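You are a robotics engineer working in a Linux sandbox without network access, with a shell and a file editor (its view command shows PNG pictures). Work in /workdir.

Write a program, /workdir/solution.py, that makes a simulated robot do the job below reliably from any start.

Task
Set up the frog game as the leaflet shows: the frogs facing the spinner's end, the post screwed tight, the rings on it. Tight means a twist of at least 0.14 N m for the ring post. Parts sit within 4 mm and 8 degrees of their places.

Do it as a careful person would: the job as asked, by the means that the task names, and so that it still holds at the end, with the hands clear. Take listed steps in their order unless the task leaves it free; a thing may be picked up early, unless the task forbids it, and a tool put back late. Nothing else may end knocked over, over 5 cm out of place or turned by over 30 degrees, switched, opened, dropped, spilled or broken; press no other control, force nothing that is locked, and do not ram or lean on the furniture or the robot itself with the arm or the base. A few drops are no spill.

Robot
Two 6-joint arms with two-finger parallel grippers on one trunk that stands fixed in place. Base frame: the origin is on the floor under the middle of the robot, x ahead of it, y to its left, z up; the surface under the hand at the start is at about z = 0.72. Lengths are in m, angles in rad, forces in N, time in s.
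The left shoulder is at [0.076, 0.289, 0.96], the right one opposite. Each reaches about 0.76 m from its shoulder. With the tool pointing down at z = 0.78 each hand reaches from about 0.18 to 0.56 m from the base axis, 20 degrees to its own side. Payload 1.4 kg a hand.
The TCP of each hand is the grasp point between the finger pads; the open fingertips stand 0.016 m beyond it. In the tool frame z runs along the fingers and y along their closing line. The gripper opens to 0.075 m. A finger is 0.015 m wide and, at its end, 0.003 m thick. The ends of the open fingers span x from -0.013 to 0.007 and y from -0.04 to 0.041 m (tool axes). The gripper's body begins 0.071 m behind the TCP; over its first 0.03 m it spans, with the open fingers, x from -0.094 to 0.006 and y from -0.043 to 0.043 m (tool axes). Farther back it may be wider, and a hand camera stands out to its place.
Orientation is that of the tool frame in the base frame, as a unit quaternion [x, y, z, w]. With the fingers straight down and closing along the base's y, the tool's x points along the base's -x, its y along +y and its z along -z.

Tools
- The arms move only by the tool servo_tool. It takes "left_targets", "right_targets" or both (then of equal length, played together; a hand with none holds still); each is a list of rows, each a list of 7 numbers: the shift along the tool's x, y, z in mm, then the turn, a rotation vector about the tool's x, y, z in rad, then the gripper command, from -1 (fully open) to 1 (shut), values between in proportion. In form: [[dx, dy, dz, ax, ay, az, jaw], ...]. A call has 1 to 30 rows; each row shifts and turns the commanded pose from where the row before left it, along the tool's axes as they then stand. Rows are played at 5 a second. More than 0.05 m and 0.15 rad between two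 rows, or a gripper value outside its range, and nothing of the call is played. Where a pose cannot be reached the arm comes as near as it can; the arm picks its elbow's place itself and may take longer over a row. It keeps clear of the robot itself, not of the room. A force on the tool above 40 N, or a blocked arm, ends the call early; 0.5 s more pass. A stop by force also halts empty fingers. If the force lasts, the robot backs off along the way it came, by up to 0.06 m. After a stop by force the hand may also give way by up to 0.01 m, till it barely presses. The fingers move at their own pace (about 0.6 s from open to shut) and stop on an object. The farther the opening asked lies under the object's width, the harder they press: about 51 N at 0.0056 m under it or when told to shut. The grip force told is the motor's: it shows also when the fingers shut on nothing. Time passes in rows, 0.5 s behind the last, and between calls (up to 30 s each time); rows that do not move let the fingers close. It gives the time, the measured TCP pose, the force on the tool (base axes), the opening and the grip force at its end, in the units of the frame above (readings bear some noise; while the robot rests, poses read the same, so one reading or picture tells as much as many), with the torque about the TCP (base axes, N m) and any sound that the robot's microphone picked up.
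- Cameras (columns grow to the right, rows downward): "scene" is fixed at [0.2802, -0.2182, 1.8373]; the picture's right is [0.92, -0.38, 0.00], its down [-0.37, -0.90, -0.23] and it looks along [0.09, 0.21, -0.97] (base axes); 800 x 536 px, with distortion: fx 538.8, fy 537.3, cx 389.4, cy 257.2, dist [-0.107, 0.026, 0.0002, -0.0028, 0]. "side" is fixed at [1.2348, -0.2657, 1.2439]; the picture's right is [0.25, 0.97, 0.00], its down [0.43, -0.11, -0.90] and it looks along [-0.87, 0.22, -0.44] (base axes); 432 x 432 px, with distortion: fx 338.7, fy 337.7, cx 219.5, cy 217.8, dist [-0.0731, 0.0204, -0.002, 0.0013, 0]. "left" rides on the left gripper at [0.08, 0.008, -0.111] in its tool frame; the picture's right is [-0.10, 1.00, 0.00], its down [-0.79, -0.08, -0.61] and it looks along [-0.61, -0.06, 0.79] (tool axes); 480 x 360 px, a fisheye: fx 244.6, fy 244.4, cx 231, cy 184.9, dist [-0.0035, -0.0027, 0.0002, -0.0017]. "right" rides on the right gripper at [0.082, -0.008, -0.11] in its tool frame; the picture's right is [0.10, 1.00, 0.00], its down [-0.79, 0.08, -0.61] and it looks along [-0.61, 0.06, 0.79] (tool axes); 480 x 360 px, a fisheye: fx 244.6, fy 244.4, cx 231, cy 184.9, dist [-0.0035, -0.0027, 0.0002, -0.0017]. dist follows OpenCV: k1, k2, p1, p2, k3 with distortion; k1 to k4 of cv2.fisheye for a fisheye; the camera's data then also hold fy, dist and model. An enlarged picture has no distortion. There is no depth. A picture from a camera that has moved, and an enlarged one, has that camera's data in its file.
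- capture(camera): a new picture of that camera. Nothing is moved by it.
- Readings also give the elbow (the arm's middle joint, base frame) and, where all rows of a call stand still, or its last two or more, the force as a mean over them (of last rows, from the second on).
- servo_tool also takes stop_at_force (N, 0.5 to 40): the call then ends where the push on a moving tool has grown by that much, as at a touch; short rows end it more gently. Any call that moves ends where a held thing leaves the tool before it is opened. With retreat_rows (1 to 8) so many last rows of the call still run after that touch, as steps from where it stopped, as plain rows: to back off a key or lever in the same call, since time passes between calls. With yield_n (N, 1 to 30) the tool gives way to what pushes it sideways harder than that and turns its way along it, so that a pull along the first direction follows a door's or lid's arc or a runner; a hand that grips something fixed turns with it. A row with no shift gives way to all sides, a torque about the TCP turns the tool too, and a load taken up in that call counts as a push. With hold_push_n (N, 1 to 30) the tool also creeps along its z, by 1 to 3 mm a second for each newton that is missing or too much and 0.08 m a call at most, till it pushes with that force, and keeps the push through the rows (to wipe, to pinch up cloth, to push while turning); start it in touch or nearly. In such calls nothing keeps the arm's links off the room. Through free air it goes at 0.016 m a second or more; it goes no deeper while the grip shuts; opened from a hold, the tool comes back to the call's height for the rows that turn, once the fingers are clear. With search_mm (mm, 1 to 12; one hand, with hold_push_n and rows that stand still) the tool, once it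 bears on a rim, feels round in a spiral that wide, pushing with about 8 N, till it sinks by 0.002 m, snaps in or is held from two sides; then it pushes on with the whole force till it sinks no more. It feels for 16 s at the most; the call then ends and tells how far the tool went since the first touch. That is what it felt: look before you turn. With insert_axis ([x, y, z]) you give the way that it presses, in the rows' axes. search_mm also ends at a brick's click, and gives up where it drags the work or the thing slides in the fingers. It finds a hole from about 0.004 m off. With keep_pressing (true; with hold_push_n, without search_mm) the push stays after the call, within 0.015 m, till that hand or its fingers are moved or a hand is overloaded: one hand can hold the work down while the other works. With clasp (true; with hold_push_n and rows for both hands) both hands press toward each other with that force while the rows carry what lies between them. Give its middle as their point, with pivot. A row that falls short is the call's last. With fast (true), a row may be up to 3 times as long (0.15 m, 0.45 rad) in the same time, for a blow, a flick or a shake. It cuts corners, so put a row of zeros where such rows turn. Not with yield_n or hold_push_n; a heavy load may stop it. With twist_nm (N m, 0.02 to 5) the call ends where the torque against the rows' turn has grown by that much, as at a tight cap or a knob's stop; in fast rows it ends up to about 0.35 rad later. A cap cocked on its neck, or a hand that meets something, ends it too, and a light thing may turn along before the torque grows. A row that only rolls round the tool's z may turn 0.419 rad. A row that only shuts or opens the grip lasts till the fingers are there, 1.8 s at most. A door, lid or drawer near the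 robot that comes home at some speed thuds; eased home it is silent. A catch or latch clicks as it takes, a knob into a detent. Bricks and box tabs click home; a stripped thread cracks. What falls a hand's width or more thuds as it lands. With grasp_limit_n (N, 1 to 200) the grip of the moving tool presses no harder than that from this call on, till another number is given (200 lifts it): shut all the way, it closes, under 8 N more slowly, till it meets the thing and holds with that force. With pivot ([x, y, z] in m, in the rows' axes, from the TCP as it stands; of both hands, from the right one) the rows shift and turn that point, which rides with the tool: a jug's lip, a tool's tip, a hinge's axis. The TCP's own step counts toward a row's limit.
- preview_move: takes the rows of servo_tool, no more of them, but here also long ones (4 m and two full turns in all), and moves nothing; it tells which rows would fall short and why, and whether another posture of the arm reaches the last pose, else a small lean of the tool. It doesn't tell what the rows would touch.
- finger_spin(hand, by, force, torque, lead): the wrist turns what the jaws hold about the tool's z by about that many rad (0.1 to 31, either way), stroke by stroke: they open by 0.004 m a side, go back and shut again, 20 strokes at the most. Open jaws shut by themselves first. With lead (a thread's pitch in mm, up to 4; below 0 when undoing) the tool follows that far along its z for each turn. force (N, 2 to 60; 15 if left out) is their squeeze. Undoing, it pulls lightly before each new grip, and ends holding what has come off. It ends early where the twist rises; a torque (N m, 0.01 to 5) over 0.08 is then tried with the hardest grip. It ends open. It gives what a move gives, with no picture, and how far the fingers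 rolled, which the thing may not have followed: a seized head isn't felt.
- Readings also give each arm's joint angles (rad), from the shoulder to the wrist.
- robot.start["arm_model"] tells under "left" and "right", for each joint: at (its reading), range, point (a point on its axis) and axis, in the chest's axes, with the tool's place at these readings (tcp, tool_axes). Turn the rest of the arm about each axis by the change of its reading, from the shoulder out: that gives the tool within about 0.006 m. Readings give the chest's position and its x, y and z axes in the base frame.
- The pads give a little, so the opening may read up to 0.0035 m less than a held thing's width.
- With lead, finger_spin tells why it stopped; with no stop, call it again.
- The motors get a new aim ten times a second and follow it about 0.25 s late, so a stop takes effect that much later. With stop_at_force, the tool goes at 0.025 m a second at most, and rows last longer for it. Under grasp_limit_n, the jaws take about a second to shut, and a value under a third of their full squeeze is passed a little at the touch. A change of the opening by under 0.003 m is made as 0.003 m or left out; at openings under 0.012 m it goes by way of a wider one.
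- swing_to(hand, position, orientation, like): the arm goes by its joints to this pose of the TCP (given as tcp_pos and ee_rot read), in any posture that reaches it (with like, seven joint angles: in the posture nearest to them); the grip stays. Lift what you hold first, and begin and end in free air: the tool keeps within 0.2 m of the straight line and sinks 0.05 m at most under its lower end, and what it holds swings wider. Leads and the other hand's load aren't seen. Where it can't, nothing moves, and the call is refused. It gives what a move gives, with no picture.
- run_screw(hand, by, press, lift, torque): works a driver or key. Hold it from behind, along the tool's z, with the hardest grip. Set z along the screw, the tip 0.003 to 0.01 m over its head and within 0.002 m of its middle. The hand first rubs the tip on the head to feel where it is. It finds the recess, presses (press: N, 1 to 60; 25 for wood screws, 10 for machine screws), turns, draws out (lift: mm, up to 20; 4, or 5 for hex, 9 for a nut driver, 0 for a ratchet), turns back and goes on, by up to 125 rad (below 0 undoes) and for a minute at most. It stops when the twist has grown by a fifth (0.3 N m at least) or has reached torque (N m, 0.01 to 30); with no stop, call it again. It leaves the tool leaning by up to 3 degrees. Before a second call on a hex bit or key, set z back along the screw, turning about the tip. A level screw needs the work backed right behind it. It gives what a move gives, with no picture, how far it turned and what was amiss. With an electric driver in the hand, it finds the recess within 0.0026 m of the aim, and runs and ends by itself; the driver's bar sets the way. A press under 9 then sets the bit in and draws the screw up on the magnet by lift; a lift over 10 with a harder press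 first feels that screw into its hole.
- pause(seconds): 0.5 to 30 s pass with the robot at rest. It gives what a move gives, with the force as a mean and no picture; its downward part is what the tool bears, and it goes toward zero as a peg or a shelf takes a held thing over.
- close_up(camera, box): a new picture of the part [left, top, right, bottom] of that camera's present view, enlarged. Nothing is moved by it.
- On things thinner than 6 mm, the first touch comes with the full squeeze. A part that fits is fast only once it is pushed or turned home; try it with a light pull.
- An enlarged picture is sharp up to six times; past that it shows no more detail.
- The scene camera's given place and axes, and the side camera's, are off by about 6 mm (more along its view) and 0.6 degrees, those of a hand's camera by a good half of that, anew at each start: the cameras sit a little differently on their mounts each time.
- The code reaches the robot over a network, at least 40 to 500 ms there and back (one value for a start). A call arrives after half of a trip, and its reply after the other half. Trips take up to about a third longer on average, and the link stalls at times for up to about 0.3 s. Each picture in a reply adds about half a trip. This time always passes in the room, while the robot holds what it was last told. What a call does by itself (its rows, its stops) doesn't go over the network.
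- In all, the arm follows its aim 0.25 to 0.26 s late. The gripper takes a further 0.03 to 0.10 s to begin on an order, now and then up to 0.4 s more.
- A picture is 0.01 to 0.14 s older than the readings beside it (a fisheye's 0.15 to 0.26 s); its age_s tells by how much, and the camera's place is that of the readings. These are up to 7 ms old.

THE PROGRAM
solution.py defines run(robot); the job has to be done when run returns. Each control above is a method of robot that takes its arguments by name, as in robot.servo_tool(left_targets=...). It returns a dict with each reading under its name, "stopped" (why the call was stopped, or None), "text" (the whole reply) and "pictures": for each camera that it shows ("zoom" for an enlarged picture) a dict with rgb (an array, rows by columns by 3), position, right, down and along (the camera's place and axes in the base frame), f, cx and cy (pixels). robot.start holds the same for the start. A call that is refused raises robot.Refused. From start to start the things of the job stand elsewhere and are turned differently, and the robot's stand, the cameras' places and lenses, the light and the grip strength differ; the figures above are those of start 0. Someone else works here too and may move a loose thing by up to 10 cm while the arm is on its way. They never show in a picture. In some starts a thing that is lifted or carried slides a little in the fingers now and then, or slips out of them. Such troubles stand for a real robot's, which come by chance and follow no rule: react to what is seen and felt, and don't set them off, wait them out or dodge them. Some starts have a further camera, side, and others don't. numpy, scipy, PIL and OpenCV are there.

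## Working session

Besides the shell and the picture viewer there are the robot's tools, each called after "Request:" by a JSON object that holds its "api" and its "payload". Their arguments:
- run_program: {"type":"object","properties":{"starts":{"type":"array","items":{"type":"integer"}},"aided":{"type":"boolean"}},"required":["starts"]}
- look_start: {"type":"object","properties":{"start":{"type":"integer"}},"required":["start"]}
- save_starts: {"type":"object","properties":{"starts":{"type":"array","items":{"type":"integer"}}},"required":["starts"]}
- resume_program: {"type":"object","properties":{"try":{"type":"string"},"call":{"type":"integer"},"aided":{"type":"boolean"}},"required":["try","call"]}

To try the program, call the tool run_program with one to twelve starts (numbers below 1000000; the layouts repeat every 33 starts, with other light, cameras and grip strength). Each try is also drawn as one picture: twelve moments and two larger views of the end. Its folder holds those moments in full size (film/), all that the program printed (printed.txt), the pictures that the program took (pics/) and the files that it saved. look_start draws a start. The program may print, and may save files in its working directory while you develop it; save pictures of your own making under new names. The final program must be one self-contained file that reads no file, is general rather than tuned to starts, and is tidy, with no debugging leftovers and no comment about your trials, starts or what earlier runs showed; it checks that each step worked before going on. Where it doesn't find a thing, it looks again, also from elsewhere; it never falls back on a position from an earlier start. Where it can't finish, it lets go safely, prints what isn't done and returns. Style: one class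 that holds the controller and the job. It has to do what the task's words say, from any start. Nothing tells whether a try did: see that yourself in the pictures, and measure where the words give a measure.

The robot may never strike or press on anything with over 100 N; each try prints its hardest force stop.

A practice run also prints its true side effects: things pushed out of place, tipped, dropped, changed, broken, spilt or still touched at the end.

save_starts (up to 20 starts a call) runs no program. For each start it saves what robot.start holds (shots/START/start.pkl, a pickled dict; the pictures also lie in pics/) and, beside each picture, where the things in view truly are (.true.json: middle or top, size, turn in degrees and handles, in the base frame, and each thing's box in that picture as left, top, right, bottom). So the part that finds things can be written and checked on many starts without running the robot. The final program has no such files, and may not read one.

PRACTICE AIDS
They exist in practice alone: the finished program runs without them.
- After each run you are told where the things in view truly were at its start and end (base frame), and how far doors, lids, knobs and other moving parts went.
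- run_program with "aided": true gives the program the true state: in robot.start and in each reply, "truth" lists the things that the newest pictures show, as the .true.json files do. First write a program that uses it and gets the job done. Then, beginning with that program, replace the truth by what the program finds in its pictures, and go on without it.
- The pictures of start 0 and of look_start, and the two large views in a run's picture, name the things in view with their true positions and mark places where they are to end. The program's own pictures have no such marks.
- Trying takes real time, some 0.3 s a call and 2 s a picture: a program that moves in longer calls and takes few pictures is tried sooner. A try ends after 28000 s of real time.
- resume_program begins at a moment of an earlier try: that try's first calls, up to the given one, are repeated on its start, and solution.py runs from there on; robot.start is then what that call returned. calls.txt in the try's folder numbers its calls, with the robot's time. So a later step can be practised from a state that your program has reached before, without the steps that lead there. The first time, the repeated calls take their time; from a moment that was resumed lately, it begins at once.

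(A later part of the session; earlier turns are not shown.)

View /tmp/m.png

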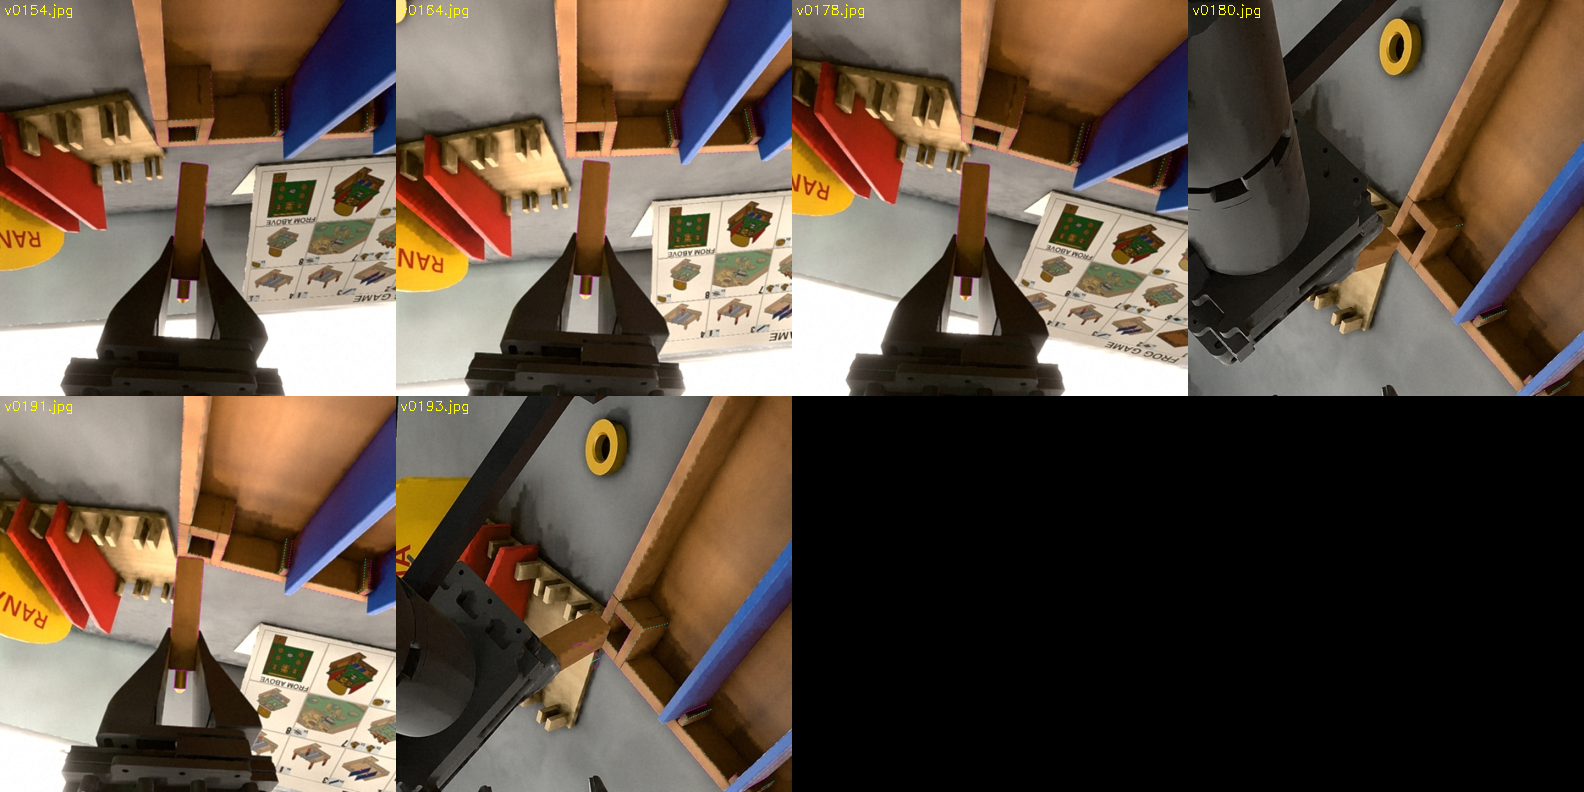

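```bash
cd /workdir; ls; wc -l src/*.py; cat build.py; cat dev/hooks.py; cat dev/p3.py
```

```text
build.py
dev
old
pics
runs
shots
solution.py
src
start0
trace.txt
w
   261 src/a_geom.py
   166 src/b_parts.py
   278 src/c_vision.py
   100 src/d_arm.py
   217 src/e_kinds.py
   234 src/f_control.py
   337 src/g_look.py
   527 src/h_handle.py
   189 src/i_job.py
  2309 total
import sys,glob
src=''.join(open(f).read() for f in sorted(glob.glob('/workdir/src/*.py')))
if len(sys.argv)>1:
    src+='\n\n'+open('/workdir/dev/hooks.py').read()+'\n\n'+open(f'/workdir/dev/{sys.argv[1]}.py').read()
open('/workdir/solution.py','w').write(src)
compile(src,'s','exec');print(src.count('\n'),'lines')
import pickle as _pickle, time as _time
np.set_printoptions(precision=2,suppress=True,linewidth=170)
LOG=[]
class Spy:
    def __init__(s,robot): s.r=robot; s.start=robot.start; s.Refused=robot.Refused; s.n=0; s.game=None; s.clock=robot.start.get('clock',0)
    def __getattr__(s,name):
        f=getattr(s.r,name)
        def g(**kw):
            r=f(**kw); s.n+=1;
            if r.get('stopped') or 'ound' in r.get('text',''):trace(f'[{s.n}] REPLY',r.get('stopped'),[l for l in r['text'].split(chr(10)) if 'ound' in l][:2])
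            s.clock=r.get('clock',s.clock)
            LOG.append(dict(n=s.n,call=name,kw=kw,reply={k:v for k,v in r.items() if k!='pictures'},
                 arms={a.hand:{k:getattr(a,k,None) for k in('aim','bias','slack','command','offsets','base','mount')} for a in s.game.arms} if s.game else None))
            return r
        return g
def _draw(view,model,T,screens=(),s=1.5,img=None,col=None):
    im=cv2.resize(view.rgb[...,::-1],None,fx=s,fy=s,interpolation=cv2.INTER_CUBIC) if img is None else img
    e=seen_edges(view,model,T,screens)
    for uv,n,k in zip(e.uv,e.normal,e.kind):
        q=(uv+0.5)*s-0.5;t=n[::-1]*[1,-1]*0.8
        cv2.line(im,tuple(np.round((q-t)*16).astype(int)),tuple(np.round((q+t)*16).astype(int)),col or ((255,0,255) if k else (255,255,0)),1,cv2.LINE_AA,4)
    return im
_trace=open('trace.txt','w')
def trace(*a):
    print(*a,file=_trace,flush=True)
def _note(self,tag,view=None,model=None,fit=None,screens=(),**more):
    n=self.robot.n
    text=' '.join(f'{k}={np.round(v,2) if isinstance(v,(float,np.ndarray)) else v}' for k,v in more.items())
    if fit is not None:text=f'sup={fit.support:.2f} n={fit.count} sh={fit.share:.2f} '+text
    trace(f"[{n} {self.reply['clock']:.0f}s] {tag} {text}")
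    if view is not None and fit is None:
        cv2.imwrite(f'v{n:04d}.jpg',view.rgb[...,::-1])
        _pickle.dump(dict(rgb=view.rgb,f=view.f,centre=view.centre,camera=view.camera,T=None,things=[(t.kind.name,t.T) for t in self.things if not t.lost],
            arms={a.hand:(self.tool(a),a.width) for a in self.arms}),open(f'v{n:04d}.pkl','wb'))
    elif view is not None:
        view.drawn=_draw(view,model,fit.T,screens,img=getattr(view,'drawn',None))
        cv2.imwrite(f'v{n:04d}.jpg',view.drawn)
        _pickle.dump(dict(rgb=view.rgb,f=view.f,centre=view.centre,camera=view.camera,T=fit.T,things=[(t.kind.name,t.T) for t in self.things if not t.lost],
            arms={a.hand:(self.tool(a),a.width) for a in self.arms}),open(f'v{n:04d}.pkl','wb'))
FrogGame.note=_note
import glob as _glob, io as _io, os as _os, traceback as _tb
class _P(_pickle.Pickler):
    def persistent_id(s,o):
        return s.ids.get(id(o))
class _U(_pickle.Unpickler):
    def persistent_load(s,k): return s.kinds[k]
def checkpoint(g,tag):
    st={k:v for k,v in vars(g).items() if k not in('robot','kinds')};st['reply']={k:v for k,v in g.reply.items() if k!='pictures'}
    with open(f"ck_{g.robot.n:04d}_{tag}_{g.robot.clock:.2f}.pkl",'wb') as f:
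        p=_P(f);p.ids={id(k):n for n,k in g.kinds.items()};p.dump((g.robot.n,tag,st))
    _pickle.dump(LOG,open('log.pkl','wb'));trace(f'== checkpoint {tag} call {g.robot.n} cpu {_time.process_time():.0f}')
def begin(robot):
    spy=Spy(robot);clock=robot.start.get('clock',0)
    if clock>0:
        s=_os.getcwd().split('_start')[-1].split('_')[0]
        f=min(sorted(_glob.glob(f'/workdir/runs/*_start{s}/ck_*.pkl'))[::-1],key=lambda f:abs(float(f[:-4].split('_')[-1])-clock))
        assert abs(float(f[:-4].split('_')[-1])-clock)<4.0,(f,clock)
        g=FrogGame.__new__(FrogGame);g.robot=spy;g.kinds=make_kinds()
        u=_U(open(f,'rb'));u.kinds=g.kinds;spy.n,tag,st=u.load();vars(g).update(st);spy.game=g;trace('resumed',f);g.plate=relief(trunk_shape(),np.eye(4));g.guard=height_maps([relief(trunk_shape(),shift(x=-2*MM,z=10*MM))],0.0)
        for a in g.arms:a.failures=0
        for a in g.arms:a.push=getattr(a,'push',np.zeros(6))
        for t in g.things:t.relief=None;t.fallen=getattr(t,'fallen',False);t.lost=getattr(t,'lost',False);t.wear={h:np.zeros(len(t.kind.grips)) for h in HANDS}
        for t in g.things:
            if not hasattr(t,'rack'):t.rack=None if t.placed else {'divider':'rack','side board':'rack','back board':'rack','rack':'rack','leg':'leg rack','leg rack':'leg rack','deck':'stand','stand':'stand'}.get(t.kind.name)
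        if abs(g.tray.T[2,3]-TABLE)<0.001:
            for t in g.things:
                if t.placed:t.T=shift(z=0.002)@t.T
            for a in g.arms:a.base=shift(z=0.002)@a.base
        return g,tag
    g=FrogGame(spy);spy.game=g
    return g,None
STOP=19
def run(robot):
    g,tag=begin(robot)
    try:
        if tag is None:g.prepare();tag=-1;checkpoint(g,-1)
        if tag==-1:g.persist(g.place_tray);tag=0;checkpoint(g,0)
        for k in range(tag,STOP):
            g.complete(STEPS[k]);checkpoint(g,k+1)
        print('DONE')
    except Exception as e:
        print('FAILED',e);trace(_tb.format_exc())
    finally:_pickle.dump(LOG,open('log.pkl','wb'))
    try:
        g.persist(g.retire)
        g.note('end',g.overview())
    except Exception as e:trace(_tb.format_exc())
```

```bash
cd /workdir; cat src/e_kinds.py src/i_job.py
```

```text
# ---------------------------------------------------------------- kinds of parts: symmetry, rests and grips

ROUGH = 5.0  # the cost of a rough grip, which is above that of all others


def turns(axis, count):
    return [spin(axis * 2 * np.pi * k / count) for k in range(count)]


def grips(place, closing, width, tilts, down=-Z, floor=None, cost=0.0, spare=16, depth=PAD[2]):
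    """Tool poses that pinch a part at place (mm), tilted about the closing line by degrees toward the camera.

    With floor, the lowest corner of the fingertips is put at that height. spare is the extra opening.
    """
    found = []
    for y, tilt in itertools.product((closing, -closing), tilts):
        axes = np.array([np.cross(y, down), y, down]).T @ turn(-Y * tilt * DEG)
        at = np.asarray(place, float) - axes[:, 2] * depth
        if floor is not None:
            at[2] = floor - (TIP_CORNERS @ axes[2]).min()
        found.append((pose(at * MM, axes), width * MM, min(width + spare, 75) * MM, cost))
    return found


def rough_grips(model, rest, floors):
    """Pinches from any side at a resting part, which then settles between the pads: good for fetching it only."""
    corners = apply(rest, model.corners) / MM
    middle = (corners.min(0) + corners.max(0)) / 2
    widths = [(S[:3, 0], 2 * np.abs((corners - middle) @ S[:3, 0]).max()) for S in turns(Z, 24)[:12]]
    return [(inverse(rest) @ T, *more) for closing, width in widths if width < 64 for k, floor in enumerate(floors)
            for T, *more in grips(middle, closing, width, (2, 10, 18, 26, *range(32, 61, 4)), floor=floor,
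                                  cost=ROUGH + k, spare=12)]


def outside(model, points):
    """How far points lie outside a model's solids, at the least."""
    return np.maximum.reduceat(points @ model.planes[:, :3].T + model.planes[:, 3], model.starts, axis=1).min(1)


def lying(model, vector):
    """The pose of a model that is turned by a vector in degrees and then laid on the level z = 0."""
    R = turn(vector * DEG)
    lows = [middle @ R[2] - np.linalg.norm(R[2] @ axes) for middle, axes, _ in model.eggs]
    return pose(-Z * min([*lows, *model.corners @ R[2]]), R)


def make_kind(name, model, stuff, holds=(), symmetry=(np.eye(4),), rests=None, falls=(), known=0.6, floors=()):
    """A kind of part. It may be set down in its rests; once it has fallen, it may also lie turned by one of falls.

    Grips in which the hand would run into the part itself are left out.
    """
    hands = [hand_points(hand) for hand in HANDS]
    rests = rests or [shift(z=-model.low[2])]
    holds = [hold for hold in holds if not any(
        np.any(outside(model, apply(hold[0], hand.points + hand.opening * hold[1]))
               < np.where(hand.opening.any(1), -0.8 * MM, 4 * MM)) for hand in hands)]
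    holds += rough_grips(model, rests[0], floors)
    columns = [np.array(column) for column in zip(*holds)] or [()] * 4
    middle = (model.low + model.high) / 2
    skin = np.r_[model.corners, model.rows[:, :3]]
    skin = skin[np.unique(np.round(skin / (np.ptp(skin, axis=0).max() / 14)), axis=0, return_index=True)[1]]
    feet = model.corners * X if name == 'spinner' else model.corners[model.corners[:, 2] < model.low[2] + MM]
    return Record(name=name, model=model, stuff=stuff, symmetry=np.array(symmetry), rests=rests, middle=middle,
                  falls=[lying(model, fall) for fall in falls], skin=skin, feet=feet, known=known, face=Y * (name in BOARDS),
                  radius=np.linalg.norm((model.corners - middle)[:, :2], axis=1).max(),
                  grips=columns[0], widths=columns[1], openings=columns[2], costs=columns[3])


def alike(kind, A, B):
    """Whether a part is turned the same way at two poses, but for its symmetry."""
    return np.einsum('kij,ij->k', (A @ kind.symmetry)[:, :3, :3], B[:3, :3]).max() > 2.99


def resting(kind, T, floor=TABLE, view=None):
    """The pose near T in which a part rests on a level floor; with a view, on the same line of sight."""
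    rests = kind.rests + kind.falls
    ups = np.array([rest[2, :3] for rest in rests])
    downs = (T @ kind.symmetry)[:, 2, :3]
    k, r = np.unravel_index(np.argmax(downs @ ups.T), (len(downs), len(ups)))
    level = spin(Z * heading(T @ kind.symmetry[k] @ inverse(rests[r]))) @ rests[r]
    middle = apply(level, kind.middle)
    place = np.r_[apply(T, kind.middle)[:2], floor + middle[2]]
    return pose((on_level(view, apply(T, kind.middle), place[2]) if view else place) - middle) @ level


def dragged(T, point, way):
    """Where the tray at T goes when one of its points is dragged some way over the table."""
    for _ in range(2):
        place = apply(T, point)
        lever = (place - T[:3, 3]) * (1, 1, 0)
        T = pose(place + way / 2) @ spin(np.cross(lever, way / 2) / (lever @ lever + 0.13 ** 2)) @ pose(-place) @ T
    return T


def make_kinds():
    tilts, steep = range(-30, 81, 8), [s * tilt for s in (1, -1) for tilt in (*range(40, 71, 6), *range(80, 151, 14))]
    tops = {'divider': [(x, 34) for x in range(-75, 76, 25)],
            'side board': [(-52, 30), (-30, 38), (-5, 47), (20, 57), (45, 63)],
            'back board': [(s * x, z) for s in (1, -1) for x, z in ((10, 102), (40, 97), (62, 88), (73, 72))]}
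    kinds = [make_kind(name, shape(board_pieces(name)), BOARDS[name][1],
                       [g for x, z in places for g in grips((x, 0, z), Y, 6, tilts, cost=(x / 90) ** 2)],
                       turns(Z, 1 if name == 'side board' else 2)) for name, places in tops.items()]
    for name, width, depth in (('large frog', 44, 50), ('small frog', 30, 34)):
        kinds.append(make_kind(name, frog_shape(width, depth), 'brass',
                               grips((0, width / 5, 0), X, width, tilts, floor=6.8, depth=6)
                               + grips((0, 0, 0), Y, depth, tilts, floor=6, cost=1.5)
                               + grips((0, width / 6, 12), X, width, steep, cost=3)
                               + grips((0, -width / 5, 6), X, width, steep, cost=3.5, depth=11)
                               + grips((0, 0, 6), Y, depth, steep, cost=3, depth=11),
                               falls=(100 * Y, -100 * Y, 90 * X, -106 * X, -122 * X), floors=(6.8, 12 + width / 5)))
    kinds += [
        make_kind('leg', shape(leg_pieces()), 'wood',
                  [g for axis in (X, Y) for g in grips((0, 0, 56), axis, 18, tilts)]
                  + [g for axis in (X, Y) for z in (15, 40, 65) for g in grips((0, 0, z), axis, 18, steep, cost=3, spare=12)],
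                  turns(Z, 4),
                  [np.eye(4), at(0, 0, 9) @ spin(Y * 90 * DEG)]),
        make_kind('spinner', spinner_shape(), 'steel', grips((0, 0, 0), X, 54, range(0, 360, 10), spare=14),
                  [a @ b for a in turns(X, 4) for b in turns(Z, 2)], known=0.5, floors=[3]),
        make_kind('ring', ring_shape(), 'brass',
                  [g for S in turns(Z, 24)[:12] for g in grips((0, 0, 0), S[:3, 0], 29, (*range(-24, 33, 8), 38, 43, 47, 50),
                                                              floor=0.8)],
                  turns(Z, 24)),
        make_kind('post', post_shape(), 'steel',
                  [g for S in turns(Z, 24)[:12]
                   for z, cost, spare, depth in ((26, 0, 16, 12.5), (48, 0, 16, 12.5), (26, ROUGH, 9, 14.3))
                   for g in grips((0, 0, z), S[:3, 0], 12, range(-140, 141, 10), cost=cost, spare=spare, depth=depth)]
                  + [g for S in turns(Z, 24) for g in grips((0, 0, 31.5), Z, 63, [0], S[:3, 0], cost=2.5, depth=12.5)]
                  + [g for S in turns(Z, 6)[:3] for g in grips((0, 0, 0), S[:3, 0], 24, (-26, -19, -12, -4, 32, 38, 44),
                                                              floor=5, cost=3, spare=10)],
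                  turns(Z, 6), [at(0, 0, 13.6) @ spin(Y * 97.5 * DEG), np.eye(4)], floors=[2.5]),
        make_kind('deck', deck_shape(), 'green', grips((0, -48, 11), X, 45, tilts)),
        make_kind('tray', tray_shape(), 'wood',
                  [g for x in (-116, 116) for y in (-48, 0, 48) for g in grips((x, y, 26), X, 8, tilts)]
                  + [g for x in (-66, 0, 66) for g in grips((x, -96, 26), Y, 8, tilts)], rests=[shift(z=2 * MM)]),
        make_kind('stand', stand_shape(), 'pale'),
        make_kind('rack', shape(rack_pieces()), 'pale'),
        make_kind('full rack', shape(rack_pieces() + [p for name, y in RACKED for p in board_pieces(name, y, 6)]), 'pale'),
        make_kind('leg rack', shape(leg_rack_pieces()), 'pale', symmetry=turns(Z, 2)),
        make_kind('full leg rack', shape(leg_rack_pieces() + [p for x in LEG_SLOTS for p in leg_pieces(x, 5)]), 'pale')]
    return {kind.name: kind for kind in kinds}


def at(x, y, z, yaw=0):
    return pose(np.array([x, y, z]) * MM, turn(Z * yaw * DEG))


DECK = at(0, 0, 91)
SMALL_PARTS = ('post', 'large frog', 'small frog', 'spinner', 'ring')

# The leaflet's steps: the part, what it goes on, and its place there.
STEPS = ([('divider', 'tray', at(x, 0, 8, 90)) for x in (-32, 32)]
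         + [('leg', 'tray', at(x, y, 8)) for x, y in CORNERS]
         + [('post', 'tray', at(*STUD)), ('deck', 'tray', DECK), ('large frog', 'deck', at(0, 36, 0))]
         + [('small frog', 'deck', at(x, 40, 0)) for x in (-60, 60)]
         + [('spinner', 'deck', at(0, -48, 18.4)), ('back board', 'deck', at(0, 85, 0))]
         + [('side board', 'deck', at(x, 0, 0, 90)) for x in (-103, 103)]
         + [('ring', 'tray', at(*STUD + Z * (13.4 + 9 * k))) for k in range(4)])

STROKE, REGRIP, EASY = 1.0, 2.5, 3.8
SNUG, TIGHT = 0.055, 0.22  # N m over the twist that is felt while the post runs free
HOVER, LET_GO = 35 * MM, 10 * MM

# How a part enters its socket: the depth and half of its foot in mm, its lean along x and y and its skew in degrees.
ENTRIES = {'divider': (28, (91, 3), (1.6, 20), 0.7), 'back board': (20, (85, 3), (1.8, 20), 0.7),
           'side board': (12, (65, 3), (2.2, 20), 0.9), 'leg': (28, (9, 9), (9, 8), 0),
           'large frog': (6, (22, 25), (4, 3), 0), 'small frog': (6, (15, 17), (6, 4), 0)}

# How a part is lowered: the height in mm at which it meets its mate, the push in N, and the stir along x and y.
LOWERINGS = {'post': (11, 1.3, (1.3, 1.3)), 'deck': (15, 1.6, (1.6, 1.6)), 'spinner': (19, 0.7, (0.9, 0.4)),
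             'ring': (16, 0.7, (0.7, 0.7))}


# ---------------------------------------------------------------- heights over the table

CELL = 2 * MM
MAP_LOW, MAP_SIZE = np.array([0.0, -0.8]), np.array([500, 800])
BERTHS = (2 * MM, 5 * MM, 11 * MM)


def relief(model, T):
    """The top of a model at T: the first map cell under it and the heights from there on."""
    corners = apply(T, model.corners)
    first = np.clip(((corners[:, :2].min(0) - MAP_LOW) / CELL).astype(int) - 1, 0, MAP_SIZE - 1)
    last = np.clip(((corners[:, :2].max(0) - MAP_LOW) / CELL).astype(int) + 2, first + 1, MAP_SIZE)
    grid = np.stack(np.meshgrid(*map(np.arange, first, last), indexing='ij'), -1)
    back = inverse(T)
    feet = apply(back, np.c_[(grid.reshape(-1, 2) + 0.5) * CELL + MAP_LOW, np.zeros(grid.size // 2)])
    up = back[:3, 2]
    rate = model.planes[:, :3] @ up + 1e-9
    cut = -(feet @ model.planes[:, :3].T + model.planes[:, 3] - 0.3 * MM) / rate
    enter = np.maximum.reduceat(np.where(rate < 0, cut, 0), model.starts, axis=1)
    leave = np.minimum.reduceat(np.where(rate > 0, cut, 2), model.starts, axis=1)
    top = np.where(enter < leave, leave, 0).max(1)
    for middle, axes, _ in model.eggs:
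        p, d = np.linalg.solve(axes, (feet - middle).T).T, np.linalg.solve(axes, up)
        root = (p @ d) ** 2 - (d @ d) * (np.sum(p * p, 1) - 1)
        top = np.maximum(top, np.where(root > 0, (np.sqrt(np.abs(root)) - p @ d) / (d @ d), 0))
    return first, top.reshape(grid.shape[:2]).astype(np.float32)


def height_maps(reliefs, floor=TABLE):
    """Heights of all things, widened by each of the BERTHS."""
    heights = np.full(MAP_SIZE, floor, np.float32)
    for (i, j), top in reliefs:
        part = heights[i:i + top.shape[0], j:j + top.shape[1]]
        np.maximum(part, top, out=part)
    sizes = [2 * int(round(berth / CELL + 0.01)) + 1 for berth in BERTHS]
    return [cv2.dilate(heights, cv2.getStructuringElement(cv2.MORPH_ELLIPSE, (n, n))) for n in sizes]


def headroom(maps, points):
    """How far points lie over each of the height maps."""
    cells = np.clip(((points[..., :2] - MAP_LOW) / CELL).astype(int), 0, MAP_SIZE - 1)
    index = cells[..., 0] * MAP_SIZE[1] + cells[..., 1]
    return np.array([points[..., 2] - heights.ravel()[index] for heights in maps])


    # ------------------------------------------------------------ the job

    def make_step(self, name, base, place):
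        """A step of the leaflet. The hand needs room at each pose of its sweep, and lift over that."""
        kind = self.kinds[name]
        depth = {**ENTRIES, **LOWERINGS}[name][0] * MM
        step = Record(kind=kind, base={'tray': self.tray, 'deck': self.deck}[base], place=place, seat=place, part=None,
                      depth=depth, lift=depth + 0.012, grips=np.flatnonzero(kind.costs < ROUGH), sweep=[np.eye(4)], tries=0)
        if name == 'post':
            step.grips = np.flatnonzero((kind.grips[:, 2, 2] < -0.999) & (kind.grips[:, 2, 3] > 0.05) & (kind.costs < ROUGH))
            step.sweep, step.twists = [spin(-Z * angle) for angle in np.linspace(-0.1, STROKE, 4)], []
        if name == 'ring':
            step.place, step.depth = at(*STUD + Z * 47), 27 * MM
        if name == 'spinner':
            step.depth = 10 * MM
        return step

    def holder(self):
        return next((arm for arm in self.arms if arm.held), None)

    def loose(self, name):
        return [thing for thing in self.things if thing.kind.name == name and not thing.placed]

    def pick_up(self, plan):
        self.note('plan ' + plan.thing.kind.name, hand=plan.arm.hand, cost=plan.cost, rest=plan.rest is not None,
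                  tilt=np.degrees(np.arccos(-(plan.thing.T @ plan.thing.kind.grips[plan.grip])[2, 2])), rough=plan.thing.kind.costs[plan.grip] >= ROUGH)
        arm = plan.arm
        if self.grasp(arm, plan.thing, plan.grip):
            arm.rest = plan.rest
            if plan.rest is None:
                arm.grip = arm.taken = arm.grip @ inverse(plan.turn)
            self.lift(arm)

    def take(self, step):
        """Picks up the part for a step that is easiest to get."""
        loose = self.loose(step.kind.name)
        if step.part and step.part.lost:
            self.find_again(step.part)
        elif all(thing.lost for thing in loose):
            self.find_again(loose[0])
        loose = [step.part] if step.part and not step.part.lost else [thing for thing in loose if not thing.lost]
        if not loose:
            raise RuntimeError(f'no {step.kind.name} was found')
        plan = min((self.plan(thing, step) for thing in loose), key=lambda plan: plan.cost)
        if not np.isfinite(plan.cost):
            raise RuntimeError(f'no way was found to take the {step.kind.name} to its place')
        step.part = plan.thing
        self.pick_up(plan)

    def plan_rescue(self):
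        """A plan to fetch a loose part that the game would shield once it stands; None if there is no such part."""
        game = [relief(self.kinds[name].model, self.tray.T @ (DECK @ place if base == 'deck' else place))
                for name, base, place in STEPS]
        for name in SMALL_PARTS[1:]:
            for thing in (thing for thing in self.loose(name) if not thing.lost):
                now, later = [self.rate_picks(thing, self.maps([thing], more)).min() for more in ((), game)]
                if later > now + 4:
                    plan = self.plan(thing, self.make_step(*next(row for row in STEPS if row[0] == name)), game)
                    if np.isfinite(plan.cost):
                        return plan

    def clear_back(self):
        """Does what is next needed to fetch such parts; gives whether none is left."""
        arm = self.holder()
        plan = None if arm else self.plan_rescue()
        if arm:
            self.set_down(arm, arm.rest)
        elif plan:
            self.pick_up(plan)
        return not (arm or plan)

    def place_tray(self):
        """Drags the tray once, if the boards could not be put in well as it stands; gives whether it stands well."""
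        if self.tray.lost:
            self.find_again(self.tray)
        pull = self.plan_drag()
        if pull:
            self.note('pull', hand=pull.arm.hand, point=pull.point / MM, way=pull.way / MM, cost=pull.cost)
        if pull and self.grasp(pull.arm, self.tray, pull.grip):
            self.drag(pull.arm, pull.point, pull.way)
            self.find_again(self.tray)
            self.note('dragged', moved=gap(self.home, self.tray.T) / ([MM] * 3 + [DEG] * 3))
        return pull is None

    def put(self, arm, step):
        """One try at putting the held part in its place; gives whether it was then seen there."""
        thing, name = arm.held, step.kind.name
        step.tries += 1
        arm.failures += 1 if step.kind.face.any() or name == 'deck' else 2
        if not (self.insert if name in ENTRIES else self.lower)(arm, step):
            return False
        if name == 'post':
            return self.screw_on(step)
        if name == 'ring':
            self.lower_ring(arm, step)
        self.let_go(arm, step.base.T @ step.seat)
        thing.placed = self.inspect(arm, thing, step)
        return thing.placed

    def advance(self, step):
        """Does what a step needs next; gives whether the step is then done."""
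        arm = self.holder()
        if step.base.lost:
            self.find_again(step.base)
        elif step.part and step.part.placed:
            if not step.part.lost:
                return self.screw_on(step)
            self.find_again(step.part)
        elif not arm:
            self.take(step)
        elif arm.rest is not None:
            self.set_down(arm, arm.rest)
        else:
            self.take_over(arm)
            return self.put(arm, step)
        return False

    def recover(self):
        """Lets go of what is fast on the game, notes what has left a hand, and puts back what is not held well."""
        arm = self.holder()
        if arm and arm.held.placed:
            self.let_go(arm, arm.held.T)
        elif arm and arm.width < EMPTY:
            thing, arm.held, arm.bias = arm.held, None, arm.idle_bias
            thing.T, thing.lost = resting(thing.kind, self.tool(arm) @ arm.grip), True
        elif arm and (arm.unsure or self.slipped(arm) or arm.failures > 7):
            arm.unsure = True
            if arm.failures > 7:
                self.wear_out(arm, arm.held, arm.index)
            self.put_back(arm)

    def persist(self, action, *arguments):
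        """Repeats an action till it reports that it is done, and gets over the troubles that come up."""
        troubles = []
        for _ in range(30):
            try:
                self.recover()
                if action(*arguments):
                    return
            except RuntimeError as trouble:
                troubles.append(str(trouble))
                self.note('TROUBLE ' + str(trouble))
                self.read(self.robot.pause(seconds=1))
                for arm in self.arms:
                    arm.failures += 3
                if len(troubles) > 8 or troubles.count(troubles[-1]) > 3:
                    raise
        raise RuntimeError('many tries have failed')

    def complete(self, row):
        if not self.deck.placed:
            self.persist(self.clear_back)
        self.persist(self.advance, self.make_step(*row))

    def prepare(self):
        self.survey()
        focus = self.missing()[0].T[:2, 3]
        self.search_scene(focus)
        for arm in self.arms:
            self.calibrate(arm)
        self.search_by_hand(focus)
        self.mark_mat()

    def retire(self):
        """Frees the hands and takes them clear; gives whether they are."""
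        if self.holder():
            self.put_back(self.holder())
        for arm in self.arms:
            self.park(arm)
        return True

    def run(self):
        left = list(STEPS)
        try:
            self.prepare()
            self.persist(self.place_tray)
            while left:
                self.complete(left[0])
                del left[0]
        except (RuntimeError, self.robot.Refused) as trouble:
            print(f'Stopped, as {trouble}. Not done:', ', '.join(name for name, _, _ in left))
        try:
            self.persist(self.retire)
        except (RuntimeError, self.robot.Refused) as trouble:
            print(f'The hands are not clear, as {trouble}.')


def run(robot):
    FrogGame(robot).run()
```

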